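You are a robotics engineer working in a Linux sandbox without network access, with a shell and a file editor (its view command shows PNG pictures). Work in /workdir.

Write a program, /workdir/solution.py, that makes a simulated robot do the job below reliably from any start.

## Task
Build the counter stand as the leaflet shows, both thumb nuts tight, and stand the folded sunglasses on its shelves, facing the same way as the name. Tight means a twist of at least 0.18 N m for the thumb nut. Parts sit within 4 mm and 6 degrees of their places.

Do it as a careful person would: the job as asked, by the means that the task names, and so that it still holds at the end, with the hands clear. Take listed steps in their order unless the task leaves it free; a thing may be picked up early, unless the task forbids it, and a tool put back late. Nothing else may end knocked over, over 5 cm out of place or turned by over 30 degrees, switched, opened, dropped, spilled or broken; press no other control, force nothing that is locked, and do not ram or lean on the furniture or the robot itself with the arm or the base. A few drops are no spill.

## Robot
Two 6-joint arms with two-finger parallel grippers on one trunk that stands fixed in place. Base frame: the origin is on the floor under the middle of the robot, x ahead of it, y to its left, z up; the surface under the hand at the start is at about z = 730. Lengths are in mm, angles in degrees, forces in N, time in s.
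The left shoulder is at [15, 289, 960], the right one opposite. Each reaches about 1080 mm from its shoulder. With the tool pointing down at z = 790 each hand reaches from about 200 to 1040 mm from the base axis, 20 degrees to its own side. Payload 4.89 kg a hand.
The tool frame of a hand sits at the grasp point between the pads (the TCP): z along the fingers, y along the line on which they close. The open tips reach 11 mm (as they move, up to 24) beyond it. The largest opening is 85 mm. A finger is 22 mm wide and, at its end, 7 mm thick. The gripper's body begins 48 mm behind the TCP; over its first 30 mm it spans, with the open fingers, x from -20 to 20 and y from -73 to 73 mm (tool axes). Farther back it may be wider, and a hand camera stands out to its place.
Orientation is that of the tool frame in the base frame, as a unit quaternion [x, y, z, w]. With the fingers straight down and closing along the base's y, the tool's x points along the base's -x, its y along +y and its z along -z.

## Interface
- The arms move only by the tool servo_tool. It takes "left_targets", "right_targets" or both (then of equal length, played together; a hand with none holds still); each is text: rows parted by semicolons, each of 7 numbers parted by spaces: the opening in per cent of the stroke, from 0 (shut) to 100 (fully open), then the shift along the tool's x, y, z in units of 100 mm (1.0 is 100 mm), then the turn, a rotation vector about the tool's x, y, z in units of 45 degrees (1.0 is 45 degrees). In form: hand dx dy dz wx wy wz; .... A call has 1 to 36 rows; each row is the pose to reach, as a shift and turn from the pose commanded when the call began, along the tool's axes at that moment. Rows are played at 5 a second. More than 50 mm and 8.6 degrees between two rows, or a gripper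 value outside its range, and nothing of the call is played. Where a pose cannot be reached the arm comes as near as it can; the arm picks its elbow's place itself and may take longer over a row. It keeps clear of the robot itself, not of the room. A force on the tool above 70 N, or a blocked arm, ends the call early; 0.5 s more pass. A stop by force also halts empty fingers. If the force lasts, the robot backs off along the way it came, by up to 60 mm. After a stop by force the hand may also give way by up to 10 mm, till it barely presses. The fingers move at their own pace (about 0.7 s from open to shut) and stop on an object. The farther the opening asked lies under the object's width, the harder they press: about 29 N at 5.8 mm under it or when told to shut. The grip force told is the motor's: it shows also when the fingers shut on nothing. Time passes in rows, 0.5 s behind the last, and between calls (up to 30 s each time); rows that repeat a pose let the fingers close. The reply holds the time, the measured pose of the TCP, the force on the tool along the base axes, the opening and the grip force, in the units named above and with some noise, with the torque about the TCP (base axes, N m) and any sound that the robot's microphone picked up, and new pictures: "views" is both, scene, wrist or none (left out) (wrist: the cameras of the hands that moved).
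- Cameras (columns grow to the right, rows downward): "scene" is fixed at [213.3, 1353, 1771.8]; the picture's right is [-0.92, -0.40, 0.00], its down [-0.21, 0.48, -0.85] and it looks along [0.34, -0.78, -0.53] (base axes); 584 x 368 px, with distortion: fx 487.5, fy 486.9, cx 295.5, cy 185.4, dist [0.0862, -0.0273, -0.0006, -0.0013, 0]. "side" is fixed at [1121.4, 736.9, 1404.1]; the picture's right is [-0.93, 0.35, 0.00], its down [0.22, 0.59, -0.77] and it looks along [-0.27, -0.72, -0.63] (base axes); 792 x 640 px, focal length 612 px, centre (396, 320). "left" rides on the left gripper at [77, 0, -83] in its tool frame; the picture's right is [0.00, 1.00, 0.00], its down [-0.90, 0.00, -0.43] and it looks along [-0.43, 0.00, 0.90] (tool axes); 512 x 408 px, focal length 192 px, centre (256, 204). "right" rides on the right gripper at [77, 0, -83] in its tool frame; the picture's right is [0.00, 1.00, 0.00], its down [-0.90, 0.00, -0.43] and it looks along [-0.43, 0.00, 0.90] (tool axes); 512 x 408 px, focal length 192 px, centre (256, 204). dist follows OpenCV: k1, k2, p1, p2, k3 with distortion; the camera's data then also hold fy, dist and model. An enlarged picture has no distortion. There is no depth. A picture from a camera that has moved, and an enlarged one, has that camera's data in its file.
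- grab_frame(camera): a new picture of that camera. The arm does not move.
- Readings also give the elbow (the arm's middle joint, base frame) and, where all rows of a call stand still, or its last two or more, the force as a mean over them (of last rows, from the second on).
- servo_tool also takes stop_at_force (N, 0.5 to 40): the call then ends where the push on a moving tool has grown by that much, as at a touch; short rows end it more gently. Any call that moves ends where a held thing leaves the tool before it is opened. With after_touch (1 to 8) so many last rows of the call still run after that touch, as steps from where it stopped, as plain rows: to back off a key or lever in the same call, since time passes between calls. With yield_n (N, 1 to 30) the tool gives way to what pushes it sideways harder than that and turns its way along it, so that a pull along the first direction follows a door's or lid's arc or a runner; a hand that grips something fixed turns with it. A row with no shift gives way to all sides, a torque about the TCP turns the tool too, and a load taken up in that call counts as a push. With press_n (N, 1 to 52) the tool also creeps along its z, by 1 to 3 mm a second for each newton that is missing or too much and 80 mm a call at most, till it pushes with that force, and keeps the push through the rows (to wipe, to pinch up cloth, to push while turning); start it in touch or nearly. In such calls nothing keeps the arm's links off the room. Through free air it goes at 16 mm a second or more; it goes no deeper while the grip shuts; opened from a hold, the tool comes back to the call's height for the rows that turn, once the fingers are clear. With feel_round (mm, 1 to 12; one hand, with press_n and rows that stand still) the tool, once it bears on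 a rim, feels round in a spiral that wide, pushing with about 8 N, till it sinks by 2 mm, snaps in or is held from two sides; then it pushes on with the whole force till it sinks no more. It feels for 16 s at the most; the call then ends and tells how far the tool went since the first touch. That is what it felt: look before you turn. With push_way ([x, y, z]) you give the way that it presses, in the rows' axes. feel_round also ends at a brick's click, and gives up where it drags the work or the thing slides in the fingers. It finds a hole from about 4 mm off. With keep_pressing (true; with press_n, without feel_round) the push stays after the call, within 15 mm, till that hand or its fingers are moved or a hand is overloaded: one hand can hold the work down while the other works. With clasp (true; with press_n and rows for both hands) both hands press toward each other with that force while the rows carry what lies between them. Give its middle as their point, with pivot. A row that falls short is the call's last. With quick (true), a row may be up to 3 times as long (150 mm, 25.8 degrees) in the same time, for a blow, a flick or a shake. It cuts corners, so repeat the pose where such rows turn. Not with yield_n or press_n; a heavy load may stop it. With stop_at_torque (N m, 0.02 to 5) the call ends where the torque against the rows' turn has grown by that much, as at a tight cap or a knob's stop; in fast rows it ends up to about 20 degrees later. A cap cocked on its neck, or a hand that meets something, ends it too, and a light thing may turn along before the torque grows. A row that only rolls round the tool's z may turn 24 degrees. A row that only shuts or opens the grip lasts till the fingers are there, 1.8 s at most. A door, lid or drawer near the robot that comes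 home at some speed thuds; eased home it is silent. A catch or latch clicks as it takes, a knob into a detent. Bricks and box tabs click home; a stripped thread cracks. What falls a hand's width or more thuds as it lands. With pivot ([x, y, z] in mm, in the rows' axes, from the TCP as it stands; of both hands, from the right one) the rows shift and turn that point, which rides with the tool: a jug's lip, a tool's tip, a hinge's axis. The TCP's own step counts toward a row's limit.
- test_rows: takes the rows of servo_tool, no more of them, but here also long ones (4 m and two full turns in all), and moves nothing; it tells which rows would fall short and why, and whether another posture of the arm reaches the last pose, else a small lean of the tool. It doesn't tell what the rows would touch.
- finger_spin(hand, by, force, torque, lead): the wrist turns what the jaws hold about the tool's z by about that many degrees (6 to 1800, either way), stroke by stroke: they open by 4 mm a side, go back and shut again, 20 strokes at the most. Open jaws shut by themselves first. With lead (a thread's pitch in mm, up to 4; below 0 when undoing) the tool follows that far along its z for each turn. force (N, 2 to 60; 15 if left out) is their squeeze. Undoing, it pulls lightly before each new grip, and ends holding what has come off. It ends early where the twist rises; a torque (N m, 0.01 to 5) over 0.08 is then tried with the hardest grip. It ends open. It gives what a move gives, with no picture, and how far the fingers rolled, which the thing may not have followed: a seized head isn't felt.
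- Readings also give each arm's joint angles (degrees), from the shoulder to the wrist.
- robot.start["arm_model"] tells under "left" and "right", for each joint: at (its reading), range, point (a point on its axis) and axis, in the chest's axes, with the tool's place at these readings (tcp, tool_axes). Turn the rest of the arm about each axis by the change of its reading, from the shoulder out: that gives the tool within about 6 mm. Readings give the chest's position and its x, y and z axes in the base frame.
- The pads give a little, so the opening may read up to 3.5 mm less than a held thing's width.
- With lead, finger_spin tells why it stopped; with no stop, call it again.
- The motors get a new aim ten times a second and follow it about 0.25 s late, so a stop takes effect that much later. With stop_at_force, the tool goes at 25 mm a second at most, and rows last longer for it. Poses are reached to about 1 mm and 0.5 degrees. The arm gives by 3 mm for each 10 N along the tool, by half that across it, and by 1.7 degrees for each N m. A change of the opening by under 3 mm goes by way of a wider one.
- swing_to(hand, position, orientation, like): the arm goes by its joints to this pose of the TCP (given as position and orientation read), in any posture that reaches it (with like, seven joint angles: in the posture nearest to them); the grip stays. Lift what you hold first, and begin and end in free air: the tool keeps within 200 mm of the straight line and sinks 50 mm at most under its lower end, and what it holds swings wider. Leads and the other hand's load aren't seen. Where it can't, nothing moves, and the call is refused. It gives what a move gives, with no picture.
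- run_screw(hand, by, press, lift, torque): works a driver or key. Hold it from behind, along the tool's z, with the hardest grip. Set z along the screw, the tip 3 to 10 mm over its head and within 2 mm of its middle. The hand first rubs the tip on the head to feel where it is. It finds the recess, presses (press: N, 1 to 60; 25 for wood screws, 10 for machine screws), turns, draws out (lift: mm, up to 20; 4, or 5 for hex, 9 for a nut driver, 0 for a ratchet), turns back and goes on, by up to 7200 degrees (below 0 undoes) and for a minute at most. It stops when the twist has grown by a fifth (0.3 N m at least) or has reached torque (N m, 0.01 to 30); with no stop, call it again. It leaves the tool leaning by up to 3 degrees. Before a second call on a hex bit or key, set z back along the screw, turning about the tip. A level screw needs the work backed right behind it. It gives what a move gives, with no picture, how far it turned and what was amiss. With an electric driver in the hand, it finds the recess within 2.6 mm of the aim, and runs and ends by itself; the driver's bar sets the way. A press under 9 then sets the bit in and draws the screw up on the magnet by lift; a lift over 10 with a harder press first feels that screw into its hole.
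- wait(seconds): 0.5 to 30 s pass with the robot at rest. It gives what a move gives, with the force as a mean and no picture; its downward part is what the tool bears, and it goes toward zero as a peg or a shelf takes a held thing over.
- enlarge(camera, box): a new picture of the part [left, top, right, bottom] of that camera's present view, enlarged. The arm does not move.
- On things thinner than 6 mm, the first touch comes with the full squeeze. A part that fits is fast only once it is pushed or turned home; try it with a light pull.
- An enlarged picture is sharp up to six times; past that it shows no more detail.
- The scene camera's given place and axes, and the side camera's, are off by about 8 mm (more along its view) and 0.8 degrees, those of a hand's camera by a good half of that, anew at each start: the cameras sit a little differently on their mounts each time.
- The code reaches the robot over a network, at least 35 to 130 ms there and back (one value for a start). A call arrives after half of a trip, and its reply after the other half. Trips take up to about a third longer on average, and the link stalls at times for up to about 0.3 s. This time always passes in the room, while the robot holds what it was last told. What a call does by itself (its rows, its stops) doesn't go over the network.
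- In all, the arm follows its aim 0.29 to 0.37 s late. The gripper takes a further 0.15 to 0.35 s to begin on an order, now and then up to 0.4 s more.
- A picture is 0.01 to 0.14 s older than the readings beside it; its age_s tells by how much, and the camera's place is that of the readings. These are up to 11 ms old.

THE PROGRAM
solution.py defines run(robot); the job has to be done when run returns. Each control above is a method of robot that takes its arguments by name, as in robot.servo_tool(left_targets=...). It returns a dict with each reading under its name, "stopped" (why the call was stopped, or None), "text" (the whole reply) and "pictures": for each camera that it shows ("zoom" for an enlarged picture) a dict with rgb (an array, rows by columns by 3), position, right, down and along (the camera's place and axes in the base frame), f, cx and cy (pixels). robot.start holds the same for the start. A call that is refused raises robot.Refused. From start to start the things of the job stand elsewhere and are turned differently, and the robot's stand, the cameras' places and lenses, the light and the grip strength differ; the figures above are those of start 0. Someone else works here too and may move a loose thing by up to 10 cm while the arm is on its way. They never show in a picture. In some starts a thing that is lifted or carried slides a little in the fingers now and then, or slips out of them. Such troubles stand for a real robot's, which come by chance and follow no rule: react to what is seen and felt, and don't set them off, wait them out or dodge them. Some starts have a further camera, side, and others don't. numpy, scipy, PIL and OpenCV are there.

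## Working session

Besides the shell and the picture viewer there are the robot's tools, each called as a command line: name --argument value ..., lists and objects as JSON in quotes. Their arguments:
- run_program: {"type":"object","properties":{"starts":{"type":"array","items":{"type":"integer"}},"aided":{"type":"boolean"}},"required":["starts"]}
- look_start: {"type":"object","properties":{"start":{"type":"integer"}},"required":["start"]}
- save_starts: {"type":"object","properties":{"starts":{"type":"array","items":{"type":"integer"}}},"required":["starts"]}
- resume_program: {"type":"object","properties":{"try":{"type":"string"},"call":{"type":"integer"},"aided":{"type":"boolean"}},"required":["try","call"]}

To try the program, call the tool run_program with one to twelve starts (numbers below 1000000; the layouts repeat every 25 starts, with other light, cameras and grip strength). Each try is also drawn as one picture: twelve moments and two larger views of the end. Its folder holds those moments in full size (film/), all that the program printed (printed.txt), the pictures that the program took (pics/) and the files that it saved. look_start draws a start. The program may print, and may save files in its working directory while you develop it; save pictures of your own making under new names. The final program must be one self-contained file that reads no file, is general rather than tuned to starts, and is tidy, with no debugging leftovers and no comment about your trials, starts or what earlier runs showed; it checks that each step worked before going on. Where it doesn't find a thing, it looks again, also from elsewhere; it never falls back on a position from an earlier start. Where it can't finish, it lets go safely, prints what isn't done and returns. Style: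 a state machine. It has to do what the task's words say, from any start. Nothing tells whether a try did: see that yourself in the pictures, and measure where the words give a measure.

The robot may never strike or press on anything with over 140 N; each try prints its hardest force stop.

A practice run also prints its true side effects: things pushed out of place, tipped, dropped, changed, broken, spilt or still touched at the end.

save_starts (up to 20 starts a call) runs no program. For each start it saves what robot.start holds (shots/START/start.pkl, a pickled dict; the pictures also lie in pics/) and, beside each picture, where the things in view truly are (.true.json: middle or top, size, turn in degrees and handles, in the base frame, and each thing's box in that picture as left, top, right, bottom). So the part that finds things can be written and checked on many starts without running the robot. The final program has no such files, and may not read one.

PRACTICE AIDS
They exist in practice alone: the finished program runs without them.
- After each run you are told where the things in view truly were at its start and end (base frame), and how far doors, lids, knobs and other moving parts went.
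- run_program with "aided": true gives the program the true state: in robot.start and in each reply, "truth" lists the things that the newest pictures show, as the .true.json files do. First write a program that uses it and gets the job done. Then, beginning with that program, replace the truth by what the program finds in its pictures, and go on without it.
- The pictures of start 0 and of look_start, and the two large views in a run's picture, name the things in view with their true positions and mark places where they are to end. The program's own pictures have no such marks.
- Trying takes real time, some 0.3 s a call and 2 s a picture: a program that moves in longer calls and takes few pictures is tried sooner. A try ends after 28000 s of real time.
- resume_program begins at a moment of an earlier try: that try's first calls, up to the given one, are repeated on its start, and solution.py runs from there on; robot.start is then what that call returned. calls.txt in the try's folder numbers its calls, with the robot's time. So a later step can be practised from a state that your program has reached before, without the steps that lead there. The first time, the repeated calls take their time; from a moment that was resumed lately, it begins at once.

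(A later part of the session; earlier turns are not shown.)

```bash
cd /workdir; cat src/a_geometry.py src/b_arm.py src/c_parts.py
```

```text
"""Builds the counter stand and stands the sunglasses on it.

Lengths are in mm, angles in degrees, forces in N. A frame is a 4 x 4 matrix; a box is the
matrix that maps the cube [-1, 1]^3 onto it. Leading array axes broadcast throughout.
"""
import copy
import functools
import itertools
from dataclasses import dataclass, field, replace

import cv2
import numpy as np
from scipy.spatial import ConvexHull
from scipy.spatial.transform import Rotation

# ---------------------------------------------------------------------------- geometry

X, Y, Z = np.eye(3)
CUBE = np.array(list(itertools.product((-1.0, 1.0), repeat=3)))
inv = np.linalg.inv


def frame(place=(0, 0, 0), turn=(0, 0, 0)):
    """Frames from places and rotation vectors."""
    place, turn = np.broadcast_arrays(np.asarray(place, float), np.asarray(turn, float))
    axes = Rotation.from_rotvec(np.radians(turn).reshape(-1, 3)).as_matrix()
    out = np.zeros(place.shape[:-1] + (4, 4))
    out[..., :3, :3] = axes.reshape(place.shape[:-1] + (3, 3))
    out[..., :3, 3] = place
    out[..., 3, 3] = 1
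    return out


def about(axis, angles):
    return frame(turn=np.multiply.outer(angles, axis))


def along(axis, lengths):
    return frame(np.multiply.outer(lengths, axis))


def frame_of_axes(place, x, y, z):
    out = frame(place)
    out[:3, :3] = Rotation.from_matrix(np.column_stack([x, y, z])).as_matrix()
    return out


def place_of(frames):
    return frames[..., :3, 3]


def turn_of(frames):
    vectors = Rotation.from_matrix(frames[..., :3, :3].reshape(-1, 3, 3)).as_rotvec()
    return np.degrees(vectors).reshape(frames.shape[:-2] + (3,))


def length(vectors):
    return np.linalg.norm(vectors, axis=-1)


def unit(vectors):
    return vectors / np.maximum(length(vectors), 1e-9)[..., None]


def apart(a, b):
    """Distance and angle between frames."""
    step = inv(a) @ b
    return length(place_of(step)), length(turn_of(step))


def close(a, b, distance, angle):
    return np.all(np.less(apart(a, b), (distance, angle)))


def blend(a, b, shares):
    """Frames on the straight way from a to b."""
    step = inv(a) @ b
    return a @ frame(np.multiply.outer(shares, place_of(step)), np.multiply.outer(shares, turn_of(step)))


def carry(frames, points):
    """Points (n x 3) taken out of each of the frames."""
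    return points @ np.swapaxes(frames[..., :3, :3], -1, -2) + frames[..., None, :3, 3]


def box(*spans):
    """A box from its span along each axis: (low, high), or half its size about zero."""
    low, high = np.array([s if np.ndim(s) else (-s, s) for s in spans], float).T
    out = np.diag([*(high - low) / 2, 1.0])
    out[:3, 3] = (low + high) / 2
    return out


def bar(start, end, half_width, half_thickness):
    """A box between two points (y, z), half_width wide along x."""
    dy, dz = np.subtract(end, start)
    lie = frame((0, *start), X * np.degrees(np.arctan2(dz, dy)))
    return lie @ box(half_width, (0, np.hypot(dy, dz)), half_thickness)


def clearance(groups, obstacles, enough=30.0):
    """The least gap between each group of boxes and the obstacles, at most `enough`."""
    shape, groups = groups.shape[:-3], groups.reshape((-1,) + groups.shape[-3:])
    least = np.full(len(groups), float(enough))
    if not len(groups) or not len(obstacles):
        return least.reshape(shape)
    middle, extent = place_of(groups), np.abs(groups[..., :3, :3]).sum(-1) + enough
    for obstacle in obstacles:
        spread = np.abs(obstacle[:3, :3]).sum(-1)
        group, member = np.nonzero((np.abs(middle - obstacle[:3, 3]) < extent + spread).all(-1))
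        if len(group):
            np.minimum.at(least, group, gap(groups[group, member], obstacle))
    return least.reshape(shape)


def gap(boxes, other):
    """The gaps between boxes and one other box, by separating axes (below zero: overlap)."""
    half = length(other[:3, :3].T)
    axes = other[:3, :3] / half
    offset = (place_of(boxes) - other[:3, 3]) @ axes
    edges = np.swapaxes(boxes[:, :3, :3], 1, 2) @ axes
    own = unit(edges)
    fixed = np.broadcast_to(np.eye(3), own.shape)
    normals = np.concatenate([own, fixed, unit(np.cross(own[:, :, None], fixed[:, None])).reshape(-1, 9, 3)], 1)
    gaps = (np.abs(normals @ offset[..., None])[..., 0] - np.abs(normals) @ half
            - np.abs(normals @ np.swapaxes(edges, 1, 2)).sum(-1))
    return np.where(length(normals) > 0.5, gaps, -np.inf).max(1)


def first_hit(starts, rays, boxes):
    """After how many of its own lengths each ray meets a box (inf: never)."""
    nearest = np.full(np.broadcast_shapes(starts.shape, rays.shape)[:-1], np.inf)
    for inverse in inv(boxes):
        origin, way = carry(inverse, starts), rays @ inverse[:3, :3].T
        way = np.where(np.abs(way) < 1e-9, 1e-9, way)
        low, high = (-1 - origin) / way, (1 - origin) / way
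        enter, leave = np.maximum(np.minimum(low, high).max(-1), 0), np.maximum(low, high).min(-1)
        nearest = np.where(enter < leave, np.minimum(nearest, enter), nearest)
    return nearest


def hidden(eyes, points, boxes, slack=0.8):
    """Whether boxes lie between each eye and the points, ending over `slack` short of them."""
    rays = eyes[..., None, :] - points
    return first_hit(points + slack * unit(rays), rays, boxes) < 1


def grown(boxes, margin):
    out = boxes.copy()
    out[..., :3, :3] *= 1 + margin / np.linalg.norm(boxes[..., :3, :3], axis=-2, keepdims=True)
    return out


# ---------------------------------------------------------------------------- the arms

UPPER_ARM, FOREARM, WRIST_OFFSET, WRIST_LINK, HAND_LENGTH = 425.0, 392.0, 134.0, 100.0, 242.0
JOINT_LOW = np.array([-120, -70, 12, -55, 18, -170])
JOINT_HIGH = np.array([120, 105, 155, 262, 162, 170])
STROKE = 85.0
TABLE_HEIGHT = 730.0
CAMERA_MOUNT = frame_of_axes((77, 0, -83), Y, (-0.9027, 0, -0.4303), (-0.4303, 0, 0.9027))
TRUNK = box((-150, 150), 520, (0, 820))


def finger_reach(opening):
    """How far the finger tips stand beyond the TCP."""
    return np.sqrt(57.15 ** 2 - (opening / 2 - 5.5) ** 2) - 32.85


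@functools.cache
def gripper_boxes(opening):
    """The gripper in the tool frame; the two pads come first."""
    y, tip = opening / 2, finger_reach(opening)
    knuckle = (57 + 0.07 * opening, -63 - 0.28 * opening)
    finger = np.array([box(11, (y, y + 7), (tip - 38, tip)),
                       bar((y + 7, tip - 24), (y + 24, tip - 51), 13, 5),
                       box(14, (y + 1, y + 30), (tip - 57, tip - 40)),
                       bar((y + 25, tip - 51), knuckle, 14, 7),
                       bar((13, -77), (y + 7, tip - 46), 20, 6)])
    fingers = np.stack([finger, about(Z, 180) @ finger], 1).reshape(-1, 4, 4)
    body = [box(20, 63, (-92, -62)), box(31, 36, (-80, -60)), box(38, 42, (-150, -78)),
            box((-56, -30), 18, (-124, -84)), box((37, 75), 8, (-130, -102)), CAMERA_MOUNT @ box(15, 15, (-30, -3))]
    return np.concatenate([fingers, body])


class Arm:
    """One arm: its kinematics, its readings and the pose that it was last told.

    `load` is the thing in its hand, `grip` the grip meant for it and `hold` the tool's frame as seen in the thing's.
    """

    def __init__(self, name, start):
        self.name = name
        self.side = 1 if name == "left" else -1
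        chest = np.round(start["chest position"])
        self.base = chest + start["arm_model"][name]["point"][0]
        self.camera_error = np.zeros(6)
        self.table_tone = np.zeros(3, np.float32)
        self.landmarks = []
        self.offsets = []
        self.load = self.grip = self.hold = None
        self.read(start)
        self.command = self.tool
        self.opening = STROKE

    def read(self, reply):
        def value(key):
            return np.array(reply[f"{self.name}_{key}"], float)

        self.reading = frame(value("position"), np.degrees(Rotation.from_quat(value("orientation")).as_rotvec()))
        self.joints = np.delete(value("joint angles"), 2)
        self.width, self.squeeze = float(value("gripper_width")), float(value("finger_force"))
        self.force, self.torque = value("force"), value("torque")

    @property
    def holding(self):
        return self.width > 1.5 and self.squeeze > 2.5

    @property
    def tool(self):
        """The measured tool frame, made to agree with the places that the hand camera reports."""
        return frame(np.mean(self.offsets[-12:], 0) if self.offsets else (0, 0, 0)) @ self.reading

    def turn_load(self, turn):
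        """Takes the load to be turned within its own outline."""
        self.hold, self.grip = inv(turn) @ self.hold, replace(self.grip, tool=inv(turn) @ self.grip.tool)

    def solve(self, tools):
        """Joint angles for tool frames, and their distance from the limits (below zero: out of reach)."""
        x, z = tools[..., :3, 0], tools[..., :3, 2]
        wrist = place_of(tools) - HAND_LENGTH * z - self.base
        radius = np.maximum(length(wrist[..., :2]), WRIST_OFFSET + 1)
        heading = np.arctan2(wrist[..., 1], wrist[..., 0]) + self.side * np.arcsin(WRIST_OFFSET / radius)
        ahead = np.stack([np.cos(heading), np.sin(heading), 0 * heading], -1)
        bend = np.arccos(np.clip(-self.side * (z * np.cross(Z, ahead)).sum(-1), -1, 1))
        pitch = np.arctan2(-z[..., 2], (z * ahead).sum(-1))
        link = np.sin(pitch)[..., None] * ahead + np.cos(pitch)[..., None] * Z
        rest = wrist - WRIST_LINK * link
        out, up = (rest * ahead).sum(-1), rest[..., 2]
        cosine = (out ** 2 + up ** 2 - UPPER_ARM ** 2 - FOREARM ** 2) / (2 * UPPER_ARM * FOREARM)
        elbow = np.arccos(np.clip(cosine, -1, 1))
        shoulder = np.arctan2(out, up) - np.arctan2(FOREARM * np.sin(elbow), UPPER_ARM + FOREARM * np.cos(elbow))
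        roll = np.arctan2(self.side * (np.cross(link, x) * z).sum(-1), -(link * x).sum(-1))
        joints = np.degrees(np.stack([-self.side * heading, shoulder, elbow,
                                      shoulder + elbow + np.pi / 2 - pitch, bend, roll], -1))
        return joints, np.minimum(joints - JOINT_LOW, JOINT_HIGH - joints).min(-1)

    def links(self, joints):
        """The tool frames for joint angles, and the boxes of the arm's links."""
        q, s = np.moveaxis(joints, -1, 0), self.side
        upper = frame(self.base) @ about(Z, -s * q[0]) @ about(Y, q[1])
        fore = upper @ along(Z, UPPER_ARM) @ about(Y, q[2])
        wrist = fore @ along(Z, FOREARM) @ about(Y, 90 - q[3])
        hand = wrist @ frame((0, -s * WRIST_OFFSET, WRIST_LINK)) @ about(Z, s * (q[4] - 90)) @ about(Y, 90)
        tools = hand @ about(Z, -s * q[5]) @ along(Z, HAND_LENGTH)
        inward = along(Y, -s * WRIST_OFFSET)
        boxes = [upper @ inward @ box(62, 68, (-60, UPPER_ARM + 60)), fore @ box(62, 68, 62),
                 fore @ box(46, 52, (0, FOREARM + 46)), wrist @ box(46, 75, 46),
                 wrist @ inward @ box(44, 52, (-62, 60)), hand @ box(44, 44, (-62, 95))]
        return tools, np.stack(boxes, -3)

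    def boxes(self, joints, hand_boxes):
        """The boxes of the arm's links and of what rides on its tool frame."""
        tools, links = self.links(joints)
        return np.concatenate([links, tools[..., None, :, :] @ hand_boxes], -3)

    def body(self):
        """The boxes of the arm and its gripper as they stand."""
        return self.boxes(self.solve(self.tool)[0], gripper_boxes(min(round(self.width), STROKE)))


# ---------------------------------------------------------------------------- the parts
# Each part's frame has its origin at the bottom, z up and the front towards -y.

PICK_SLACK, RELEASE_SLACK = 18.0, 10.0
LYING_LEANS = [side * lean for side in (-1, 1) for lean in range(45, 136, 15)]


@dataclass(eq=False)
class Grip:
    """A way to hold a part: the tool frame in the part's frame."""
    tool: np.ndarray
    width: float
    cost: float = 0.0
    spot: tuple = (0, 0, 0)
    slack: float = PICK_SLACK
    skew: np.ndarray = field(default_factory=frame)

    def opening(self, releasing=False):
        return min(self.width + (min(self.slack, RELEASE_SLACK) if releasing else self.slack), STROKE)

    def taken(self):
        """The grip as the hand comes to it, before the closing fingers turn the part square."""
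        return replace(self, tool=self.skew @ self.tool)


def grips_across(axis, width, spots, bites, cost=0.0, leans=range(-180, 180, 15)):
    """Grips that close along `axis` on the spots (place, cost), with the tips `bites` past them."""
    way = Y if axis[2] else -Z
    start = frame_of_axes((0, 0, 0), np.cross(axis, way), axis, way)
    turns = (start @ about(Y, list(leans))[:, None] @ about(Z, [0, 180])).reshape(-1, 4, 4)
    return [Grip(tool, width, cost + extra + 0.04 * (max(bites) - bite), spot)
            for spot, extra in spots for bite in bites
            for tool in frame(spot) @ turns @ along(Z, bite - finger_reach(width))]


def tools_of(grips):
    return np.array([grip.tool for grip in grips]).reshape(-1, 4, 4)


def prism(radius, span, sides=12):
    """Boxes whose union is a regular prism about z, with its corners at the radius."""
    slab = box(radius * np.cos(np.pi / sides), radius * np.sin(np.pi / sides), span)
    return list(about(Z, np.arange(sides // 2) * 360 / sides) @ slab)


def inside(points, boxes):
    if not len(boxes):
        return np.zeros(len(points), bool)
    return (np.abs(carry(inv(boxes), points)) < 1).all(-1).any(0)


def steps_along(half, spacing):
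    """Evenly spread points on the line from -half to half."""
    count = int(np.ceil(2 * length(half) / spacing))
    return np.outer((np.arange(count) + 0.5) / count * 2 - 1, half)


def box_edges(solids, hollows=(), spacing=3.0):
    """The outer edges of the solids less the hollows: rows of a point and the normals on its two sides."""
    rows = []
    for shape, axis in itertools.product([*solids, *hollows], range(3)):
        way, first, second = np.roll(shape[:3, :3].T, -axis, 0)
        signs = np.array(list(itertools.product((-1, 1), repeat=2)))
        for corner in signs @ [first, second]:
            points = shape[:3, 3] + corner + steps_along(way, spacing)
            probes = [points + 0.2 * side for side in signs @ unit(np.array([first, second]))]
            filled = np.array([inside(probe, solids) & ~inside(probe, hollows) for probe in probes])
            normals = -signs[filled.argmax(0), :, None] * unit(np.array([first, second]))
            rows.append(np.concatenate([points[:, None], normals], 1)[filled.sum(0) == 1])
    return np.concatenate(rows)


def rim_edges(middle, first, second, facing, outer=1, count=32, power=2.0):
    """The edge of an oval with the given half axes, on a face with the normal `facing`. A higher power squares it."""
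    angles = np.linspace(0, 2 * np.pi, count, endpoint=False)
    axes, rays = np.array([first, second]), np.column_stack([np.cos(angles), np.sin(angles)])
    points = rays / np.linalg.norm(rays, power, axis=1, keepdims=True)
    normals = unit(np.sign(points) * np.abs(points) ** (power - 1) / length(axes) @ unit(axes))
    return np.stack([middle + points @ axes, outer * normals, np.tile(facing, (count, 1))], 1)


def limb_edges(radius, heights):
    """The lines on a cylinder about z that can form its outline."""
    turns = about(Z, np.arange(0, 360, 15))[:, :3, :3]
    normals = about(Z, [-7.5, 7.5])[:, :3, 0]
    return np.concatenate([np.array([(radius, 0, z), *normals]) @ np.swapaxes(turns, 1, 2) for z in heights])


def box_faces(solids, spacing):
    """The surface of the solids: rows of a point and its normal, as long as the area that it stands for."""
    rows = []
    for shape, axis, sign in itertools.product(solids, range(3), (-1, 1)):
        out, first, second = np.roll(shape[:3, :3].T, -axis, 0)
        grid = (steps_along(first, spacing)[:, None] + steps_along(second, spacing)).reshape(-1, 3)
        points = shape[:3, 3] + sign * out + grid
        normal = sign * unit(out) * length(first) * length(second) / len(grid)
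        rows += [(point, normal) for point in points[~inside(points + 0.2 * unit(normal), solids)]]
    return np.array(rows)


class Shape:
    """What is known of one kind of thing: its solids, its looks and the ways to hold it."""

    def __init__(self, solids, colour, edges=None, faces=None, hull=None, grips=(), symmetry=1):
        self.solids = np.array(solids)
        self.colour = colour
        self.hull = self.solids if hull is None else np.array(hull)
        self.corners = carry(self.hull, CUBE).reshape(-1, 3)
        self.middle = (self.corners.min(0) + self.corners.max(0)) / 2
        self.radius = length(self.corners - self.middle).max()
        self.edges = box_edges(solids) if edges is None else edges
        self.faces = box_faces(solids, self.radius / 10) if faces is None else faces
        self.tall = np.ptp(self.corners[:, 2]) > 60
        self.turns = about(Z, np.arange(symmetry) * 360 / symmetry)
        self.grips = self.admitted(grips)

    def admitted(self, grips):
        """The grips at which nothing but the pads meets the part."""
        if not grips:
            return []
        opened = np.array([gripper_boxes(grip.opening()) for grip in grips])
        shut = np.array([gripper_boxes(grip.width)[2:] for grip in grips])
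        boxes = np.concatenate([opened, along(Z, -20) @ opened, shut], 1)
        tools = tools_of([grip.taken() for grip in grips])
        return list(itertools.compress(grips, clearance(tools[:, None] @ boxes, self.hull, 2) > 0.5))

    def rests(self):
        """The ways in which the part may come to lie on a level surface, upright first."""
        volumes = np.abs(np.linalg.det(self.solids))
        centre = volumes @ place_of(self.solids) / volumes.sum()
        planes = ConvexHull(carry(self.solids, CUBE).reshape(-1, 3)).equations
        heights = -planes @ (*centre, 1)
        rests = [frame()]
        for height, (*down, offset) in sorted(zip(heights, planes.tolist())):
            stable = height < 40 and (planes @ (*(centre + height * np.array(down)), 1)).max() < 1e-3
            if stable and all(((rest @ self.turns)[:, 2, :3] @ down).min() > -0.85 for rest in rests):
                turn = Rotation.align_vectors([-Z], [down])[0].as_rotvec(degrees=True)
                rests.append(frame(-offset * Z, turn))
        return rests


def post(height):
    spots = [((0, 0, height - 14), 0), ((0, 0, height - 30), 0.15)] + [((0, 0, 60), 0.5)] * (height > 100)
    tenon = [((0, 0, height + 10), 0)]
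    grips = [grip for axis in (X, Y) for grip in
             grips_across(axis, 18, spots, [10]) + grips_across(axis, 10.6, tenon, [6], 1.0)
             + grips_across(axis, 18, [((0, 0, z), 0) for z in (height - 14, 52, 20)], [-3, 1, 5], 1.0, LYING_LEANS)]
    body = [box(7, 7, (0, 3)), box(9, 9, (3, height)), box(5.5, 5.5, (height, height + 16.3)),
            box(3.8, 3.8, (height + 16.3, height + 19))]
    edges = np.concatenate([box_edges(body, spacing=2.5), limb_edges(2.85, height + np.arange(21, 30, 1.5))])
    hull = [box(9, 9, (0, height)), box(5.3, 5.3, (height, height + 18)), box(2.8, 2.8, (height + 17, height + 31))]
    return Shape(body, "maple", edges, hull=hull, grips=grips, symmetry=4)


def stud():
    """The end of a post, in the frame of the nut that is tight on it."""
    edges = np.concatenate([limb_edges(2.85, np.arange(1, 9.5, 0.4)), rim_edges(11 * Z, 2.1 * X, 2.1 * Y, Z, count=16)])
    return Shape(prism(2.6, (0, 9)) + prism(1.9, (9, 11)), None, edges)


def upright():
    spots = [((0, 0, 162), 0), ((0, 0, 140), 0.2), ((0, 0, 105), 0.6)]
    body = [box(7, 7, (0, 3)), box(9, 9, (3, 175)), box(7, 7, (175, 178))]
    grips = [grip for axis, cost in ((Y, 0), (X, 0.1)) for grip in
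             grips_across(axis, 18, spots, [10], cost) + grips_across(axis, 18, [((0, 0, z), 0) for z in (140, 90)], [-3, 1, 5], 1.0, LYING_LEANS)]
    return Shape(body, "black", box_edges(body, [box((2.5, 9), 2.6, (28, 175))]), hull=[box(9, 9, (0, 178))], grips=grips)


def shelf():
    lips = [box(79, span, (6, 12)) for span in ((-54, -50.5), (-21.5, -18))]
    solids = [box(12, 12, (0, 20)), box(13.3, (-18, 12), (0, 6)), box(79, (-54, -18), (0, 6)), *lips]
    grips = (grips_across(X, 24, [((0, 0, 14), 0)], [2, 6])
             + grips_across(Y, 66, [((0, -21, 8), 0)], [-1, 2, 5], 0.3)
             + grips_across(Y, 36, [((x, -36, 8), 0) for x in (-60, -36, 36, 60)], [-1, 2, 5], 3.0))
    return Shape(solids, "black", box_edges(solids, [box(6.2, 6.2, (0, 20))], 2.5), grips=grips)


def nut():
    grips = (grips_across(Y, 27.3, [((0, 0, 10), 0)], [5], 3.0, range(90, 271, 15))
             + grips_across(Y, 16.6, [((0, 0, 2), 0)], [2.2], 3.0, [180]) + grips_across(Y, 27.3, [((0, 0, 15), 0)], [6], 2.0, [0]))
    for lean in range(-60, 61, 10):
        bite = (11 - 11 * np.sin(np.radians(abs(lean)))) / np.cos(np.radians(lean))
        grips += grips_across(Y, 27.3, [((0, 0, 15), 0)], [bite], abs(lean) / 40, [lean])
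    rims = [(16, 13.7, Z, 1), (4.5, 13.7, -Z, 1), (0, 8.3, -Z, 1), (16, 3.2, Z, -1), (0, 3.2, -Z, -1)]
    edges = [rim_edges(z * Z, radius * X, radius * Y, facing, outer) for z, radius, facing, outer in rims]
    return Shape(prism(13.5, (4.5, 16)) + prism(8, (0, 4.5)), "brass", np.concatenate(edges + [limb_edges(13.7, range(6, 16))]),
                 hull=[box(13.6, 13.6, (5, 16)), box(9, 9, (0, 5))], grips=grips, symmetry=14)


def mirror():
    spots = [((0, 0, 116), 0)] + [((x, 0, 116), 0.3) for x in (-22, 22)] + [
        ((x, 0, z), 0.8) for x in (-44, 44) for z in (116, 70)]
    rim = [((x, 0, 124), 0.6) for x in (-32, 32)]
    grips = grips_across(Y, 4, spots, [10]) + grips_across(Y, 4, rim, [7], leans=range(-70, 71, 5))
    return Shape([box(58.5, 2, (0, 130))], None, grips=grips, symmetry=2)


def board():
    spots = [((x, 0, 19), abs(x) / 50) for x in (-62, -30, 0, 30, 62)]
    fallen = grips_across(Z, 32, [((x, 0, 16), 0) for x in (-64, -30, 30, 64)], [0, 8], 2.0)
    return Shape([box(80, 14, (0, 32))], "maple", grips=grips_across(Y, 28, spots, [2, 10]) + fallen)


def sunglasses(colour, height, squareness):
    temple = np.array([bar((0, 32.5), (92, 32), 1.5, 3.5), bar((92, 32), (125, 3), 1.5, 3)])
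    frame_parts = along(Z, height / 2 - 21.5) @ np.array([
        *frame((70, 11, 0), 87.7 * Z) @ temple, *frame((-70, 6, 0), -87.5 * Z) @ temple, box(7, 3, (24.5, 33.5)),
        box((65, 71.5), 3, (26.5, 37)), box((-71.5, -65), 3, (26.5, 37)), box((67, 70), (3, 9.5), (29, 36))])
    rims = [rim_edges((x, y, height / 2), (30.5 - inset) * X, (height / 2 - inset) * Z, np.sign(y) * Y, outer, 32, squareness)
            for x in (-36, 36) for y in (-2.5, 2.5) for inset, outer in ((0, 1), (5, -1))]
    edges = np.concatenate(rims + [box_edges(frame_parts, spacing=5)])
    faces = np.concatenate([np.stack([edges[:, 0] - 1.5 * edges[:, 3 - side], edges[:, side]], 1) for side in (1, 2)])
    lenses = [frame((x, 0, height / 2)) @ box(wide, 1, high) for x in (-36, 36) for wide, high in ((24, 7), (15, 14))]
    grips = [grip for x, depth in ((-54, 12), (-24, 19), (0, 18.3), (36, 17), (54, 16))
             for grip in grips_across(Y, depth, [((x, depth / 2 - 3, 32), abs(x) / 100)], [10])]
    grips += [replace(grip, slack=8, cost=grip.cost + 0.8) for grip in grips]
    grips += grips_across(Z, height, [((x, 0, height / 2), 0) for x in (-36, 36)], [-6, -2, 1.5, 8], 2.0)
    return Shape([*frame_parts, *lenses], colour, edges, faces, grips=grips,
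                 hull=[box(71.5, (-3, 16), (27, 43)), box(66, (-3, 16), (0, 27))])


def socket_block(size, places, colour):
    """A slab with square holes; the colour "pit" is that of the holes."""
    slab = [box(size[0] / 2, size[1] / 2, (0, size[2]))]
    holes = [frame((x, y, size[2])) @ box(9.2, 9.2, (-1, 0)) for x, y in places]
    edges = np.concatenate([box_edges(slab, spacing=6), box_edges(slab, holes, 1.6)[len(box_edges(slab, spacing=1.6)):]])
    return Shape(slab, colour, edges, box_faces(holes, 5) if colour == "pit" else None)


def pads():
    """The light plates of the open fingers, in the tool frame, with the edges that face the camera."""
    tip = finger_reach(STROKE)
    plates = list(about(Z, [0, 180]) @ box(11, STROKE / 2 + np.array([1.7, 6.8]), (tip - 36.9, tip - 2.8)))
    edges = box_edges(plates, spacing=1.0)
    return Shape(plates, None, edges[edges[:, 0, 0] > 10.9])


def easel():
    sheet = [about(X, -30) @ box(210, (0, 3), (0, 308))]
    stand = [bar((156, 262), (280, 0), 210, 2), box(209, (64, 230), (0, 100))]
    return Shape(sheet + stand, "paper", box_edges(sheet, spacing=12), box_faces(sheet, 22))


FOOT_HOLES = np.array([(-88, -6), (88, -6), (-62, 48), (62, 48)], float)
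FOOT_HEIGHT = 36.0
FOOT = socket_block((340, 140, FOOT_HEIGHT), FOOT_HOLES, "pit")
BLOCK = socket_block((160, 204, 26), [(-45, -71.5), (45, -71.5), (-45, 3.5), (45, 3.5)], "slate")
BLOCK_PLACES = [("short post", frame((-45, -71.5, 6))), ("long post", frame((45, -71.5, 6))), ("mirror", frame((0, 81, 6))),
                ("upright", frame((-45, 3.5, 6))), ("upright", frame((45, 3.5, 6), 180 * Z))]
SHORT_POST, LONG_POST, STUD, UPRIGHT, SHELF, NUT = post(70), post(125), stud(), upright(), shelf(), nut()
MIRROR, BOARD, EASEL, PADS = mirror(), board(), easel(), pads()
SHAPES = {"easel": EASEL, "foot": FOOT, "block": BLOCK, "short post": SHORT_POST, "long post": LONG_POST,
          "upright": UPRIGHT, "mirror": MIRROR, "orange glasses": sunglasses("orange", 44, 3.6), "nut": NUT, "board": BOARD,
          "shelf": SHELF, "white glasses": sunglasses("white", 42, 2.25)}


@dataclass
class Mark:
    """Columns of points on a face, whose brightness differs from that `aside` of them by more than `contrast`."""
    points: np.ndarray
    aside: np.ndarray
    inward: np.ndarray
    contrast: float


def flips(height, turns):
    """The ways to turn a part that leave its outline as it is."""
    return (frame(height / 2 * Z) @ about(X, [0, 180])[:, None] @ about(Z, turns) @ frame(-height / 2 * Z)).reshape(-1, 4, 4)


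FLIPS = {"board": flips(32, [0, 180]), "upright": flips(178, [0, 90, 180, 270])}
MARKS = {"board": [Mark(np.array([[(x, -14, z) for x in range(-52, 49)] for z in range(10, 23)]), 4 * X, Y, 0.018)]
         + [Mark(np.array([[(side * x, y, 0) for x in range(60, 65)] for y in range(-5, 6)]), 14 * side * X, Z, 0.1)
            for side in (-1, 1)],
         "upright": [Mark(np.array([[(9, 0, z + row) for z in span] for row in range(4)]), 5.7 * side * Y, -X, 0.12)
                     for span in (range(40, 136, 4), range(154, 170, 2)) for side in (-1, 1)]}


@dataclass(eq=False)
class Thing:
    """A thing on the table, or on its `carrier`, from which it comes free when lifted by `rise`.

    It is `unsure` while its marks have yet to tell which way round it is.
    """
    name: str
    pose: np.ndarray
    carrier: "Thing" = None
    rise: float = 15.0
    unsure: bool = False

    @property
    def shape(self):
        return SHAPES[self.name]

    @property
    def corners(self):
        return carry(self.pose, self.shape.corners)

    @property
    def hull(self):
        return self.pose @ self.shape.hull

    def move_to(self, place):
        self.pose, self.carrier, self.rise = place.pose, place.carrier, place.rise


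@dataclass(eq=False)
class Step:
    """One part going to its seat (in the foot's frame), which it enters `entry` higher up.

    `supports` are the numbers of the steps whose parts it goes on, if not on the foot.
    """
    name: str
    seat: np.ndarray
    entry: float
    supports: tuple = ()


STEPS = [Step("short post", frame((-88, -6, 8)), 28), Step("long post", frame((88, -6, 8)), 28),
         Step("shelf", frame((-88, -6, 78)), 31, (0,)), Step("shelf", frame((88, -6, 133)), 31, (1,)),
         Step("nut", frame((-88, -6, 98)), 11, (2,)), Step("nut", frame((88, -6, 153)), 11, (3,)),
         Step("upright", frame((-62, 48, 8)), 28), Step("upright", frame((62, 48, 8), 180 * Z), 28),
         Step("mirror", frame((0, 48, 36)), 150, (6, 7)), Step("board", frame((0, 48, 174)), 12, (6, 7)),
         Step("orange glasses", frame((-88, -48.5, 84)), 6, (2,)),
         Step("white glasses", frame((88, -48.5, 139)), 6, (3,))]
```

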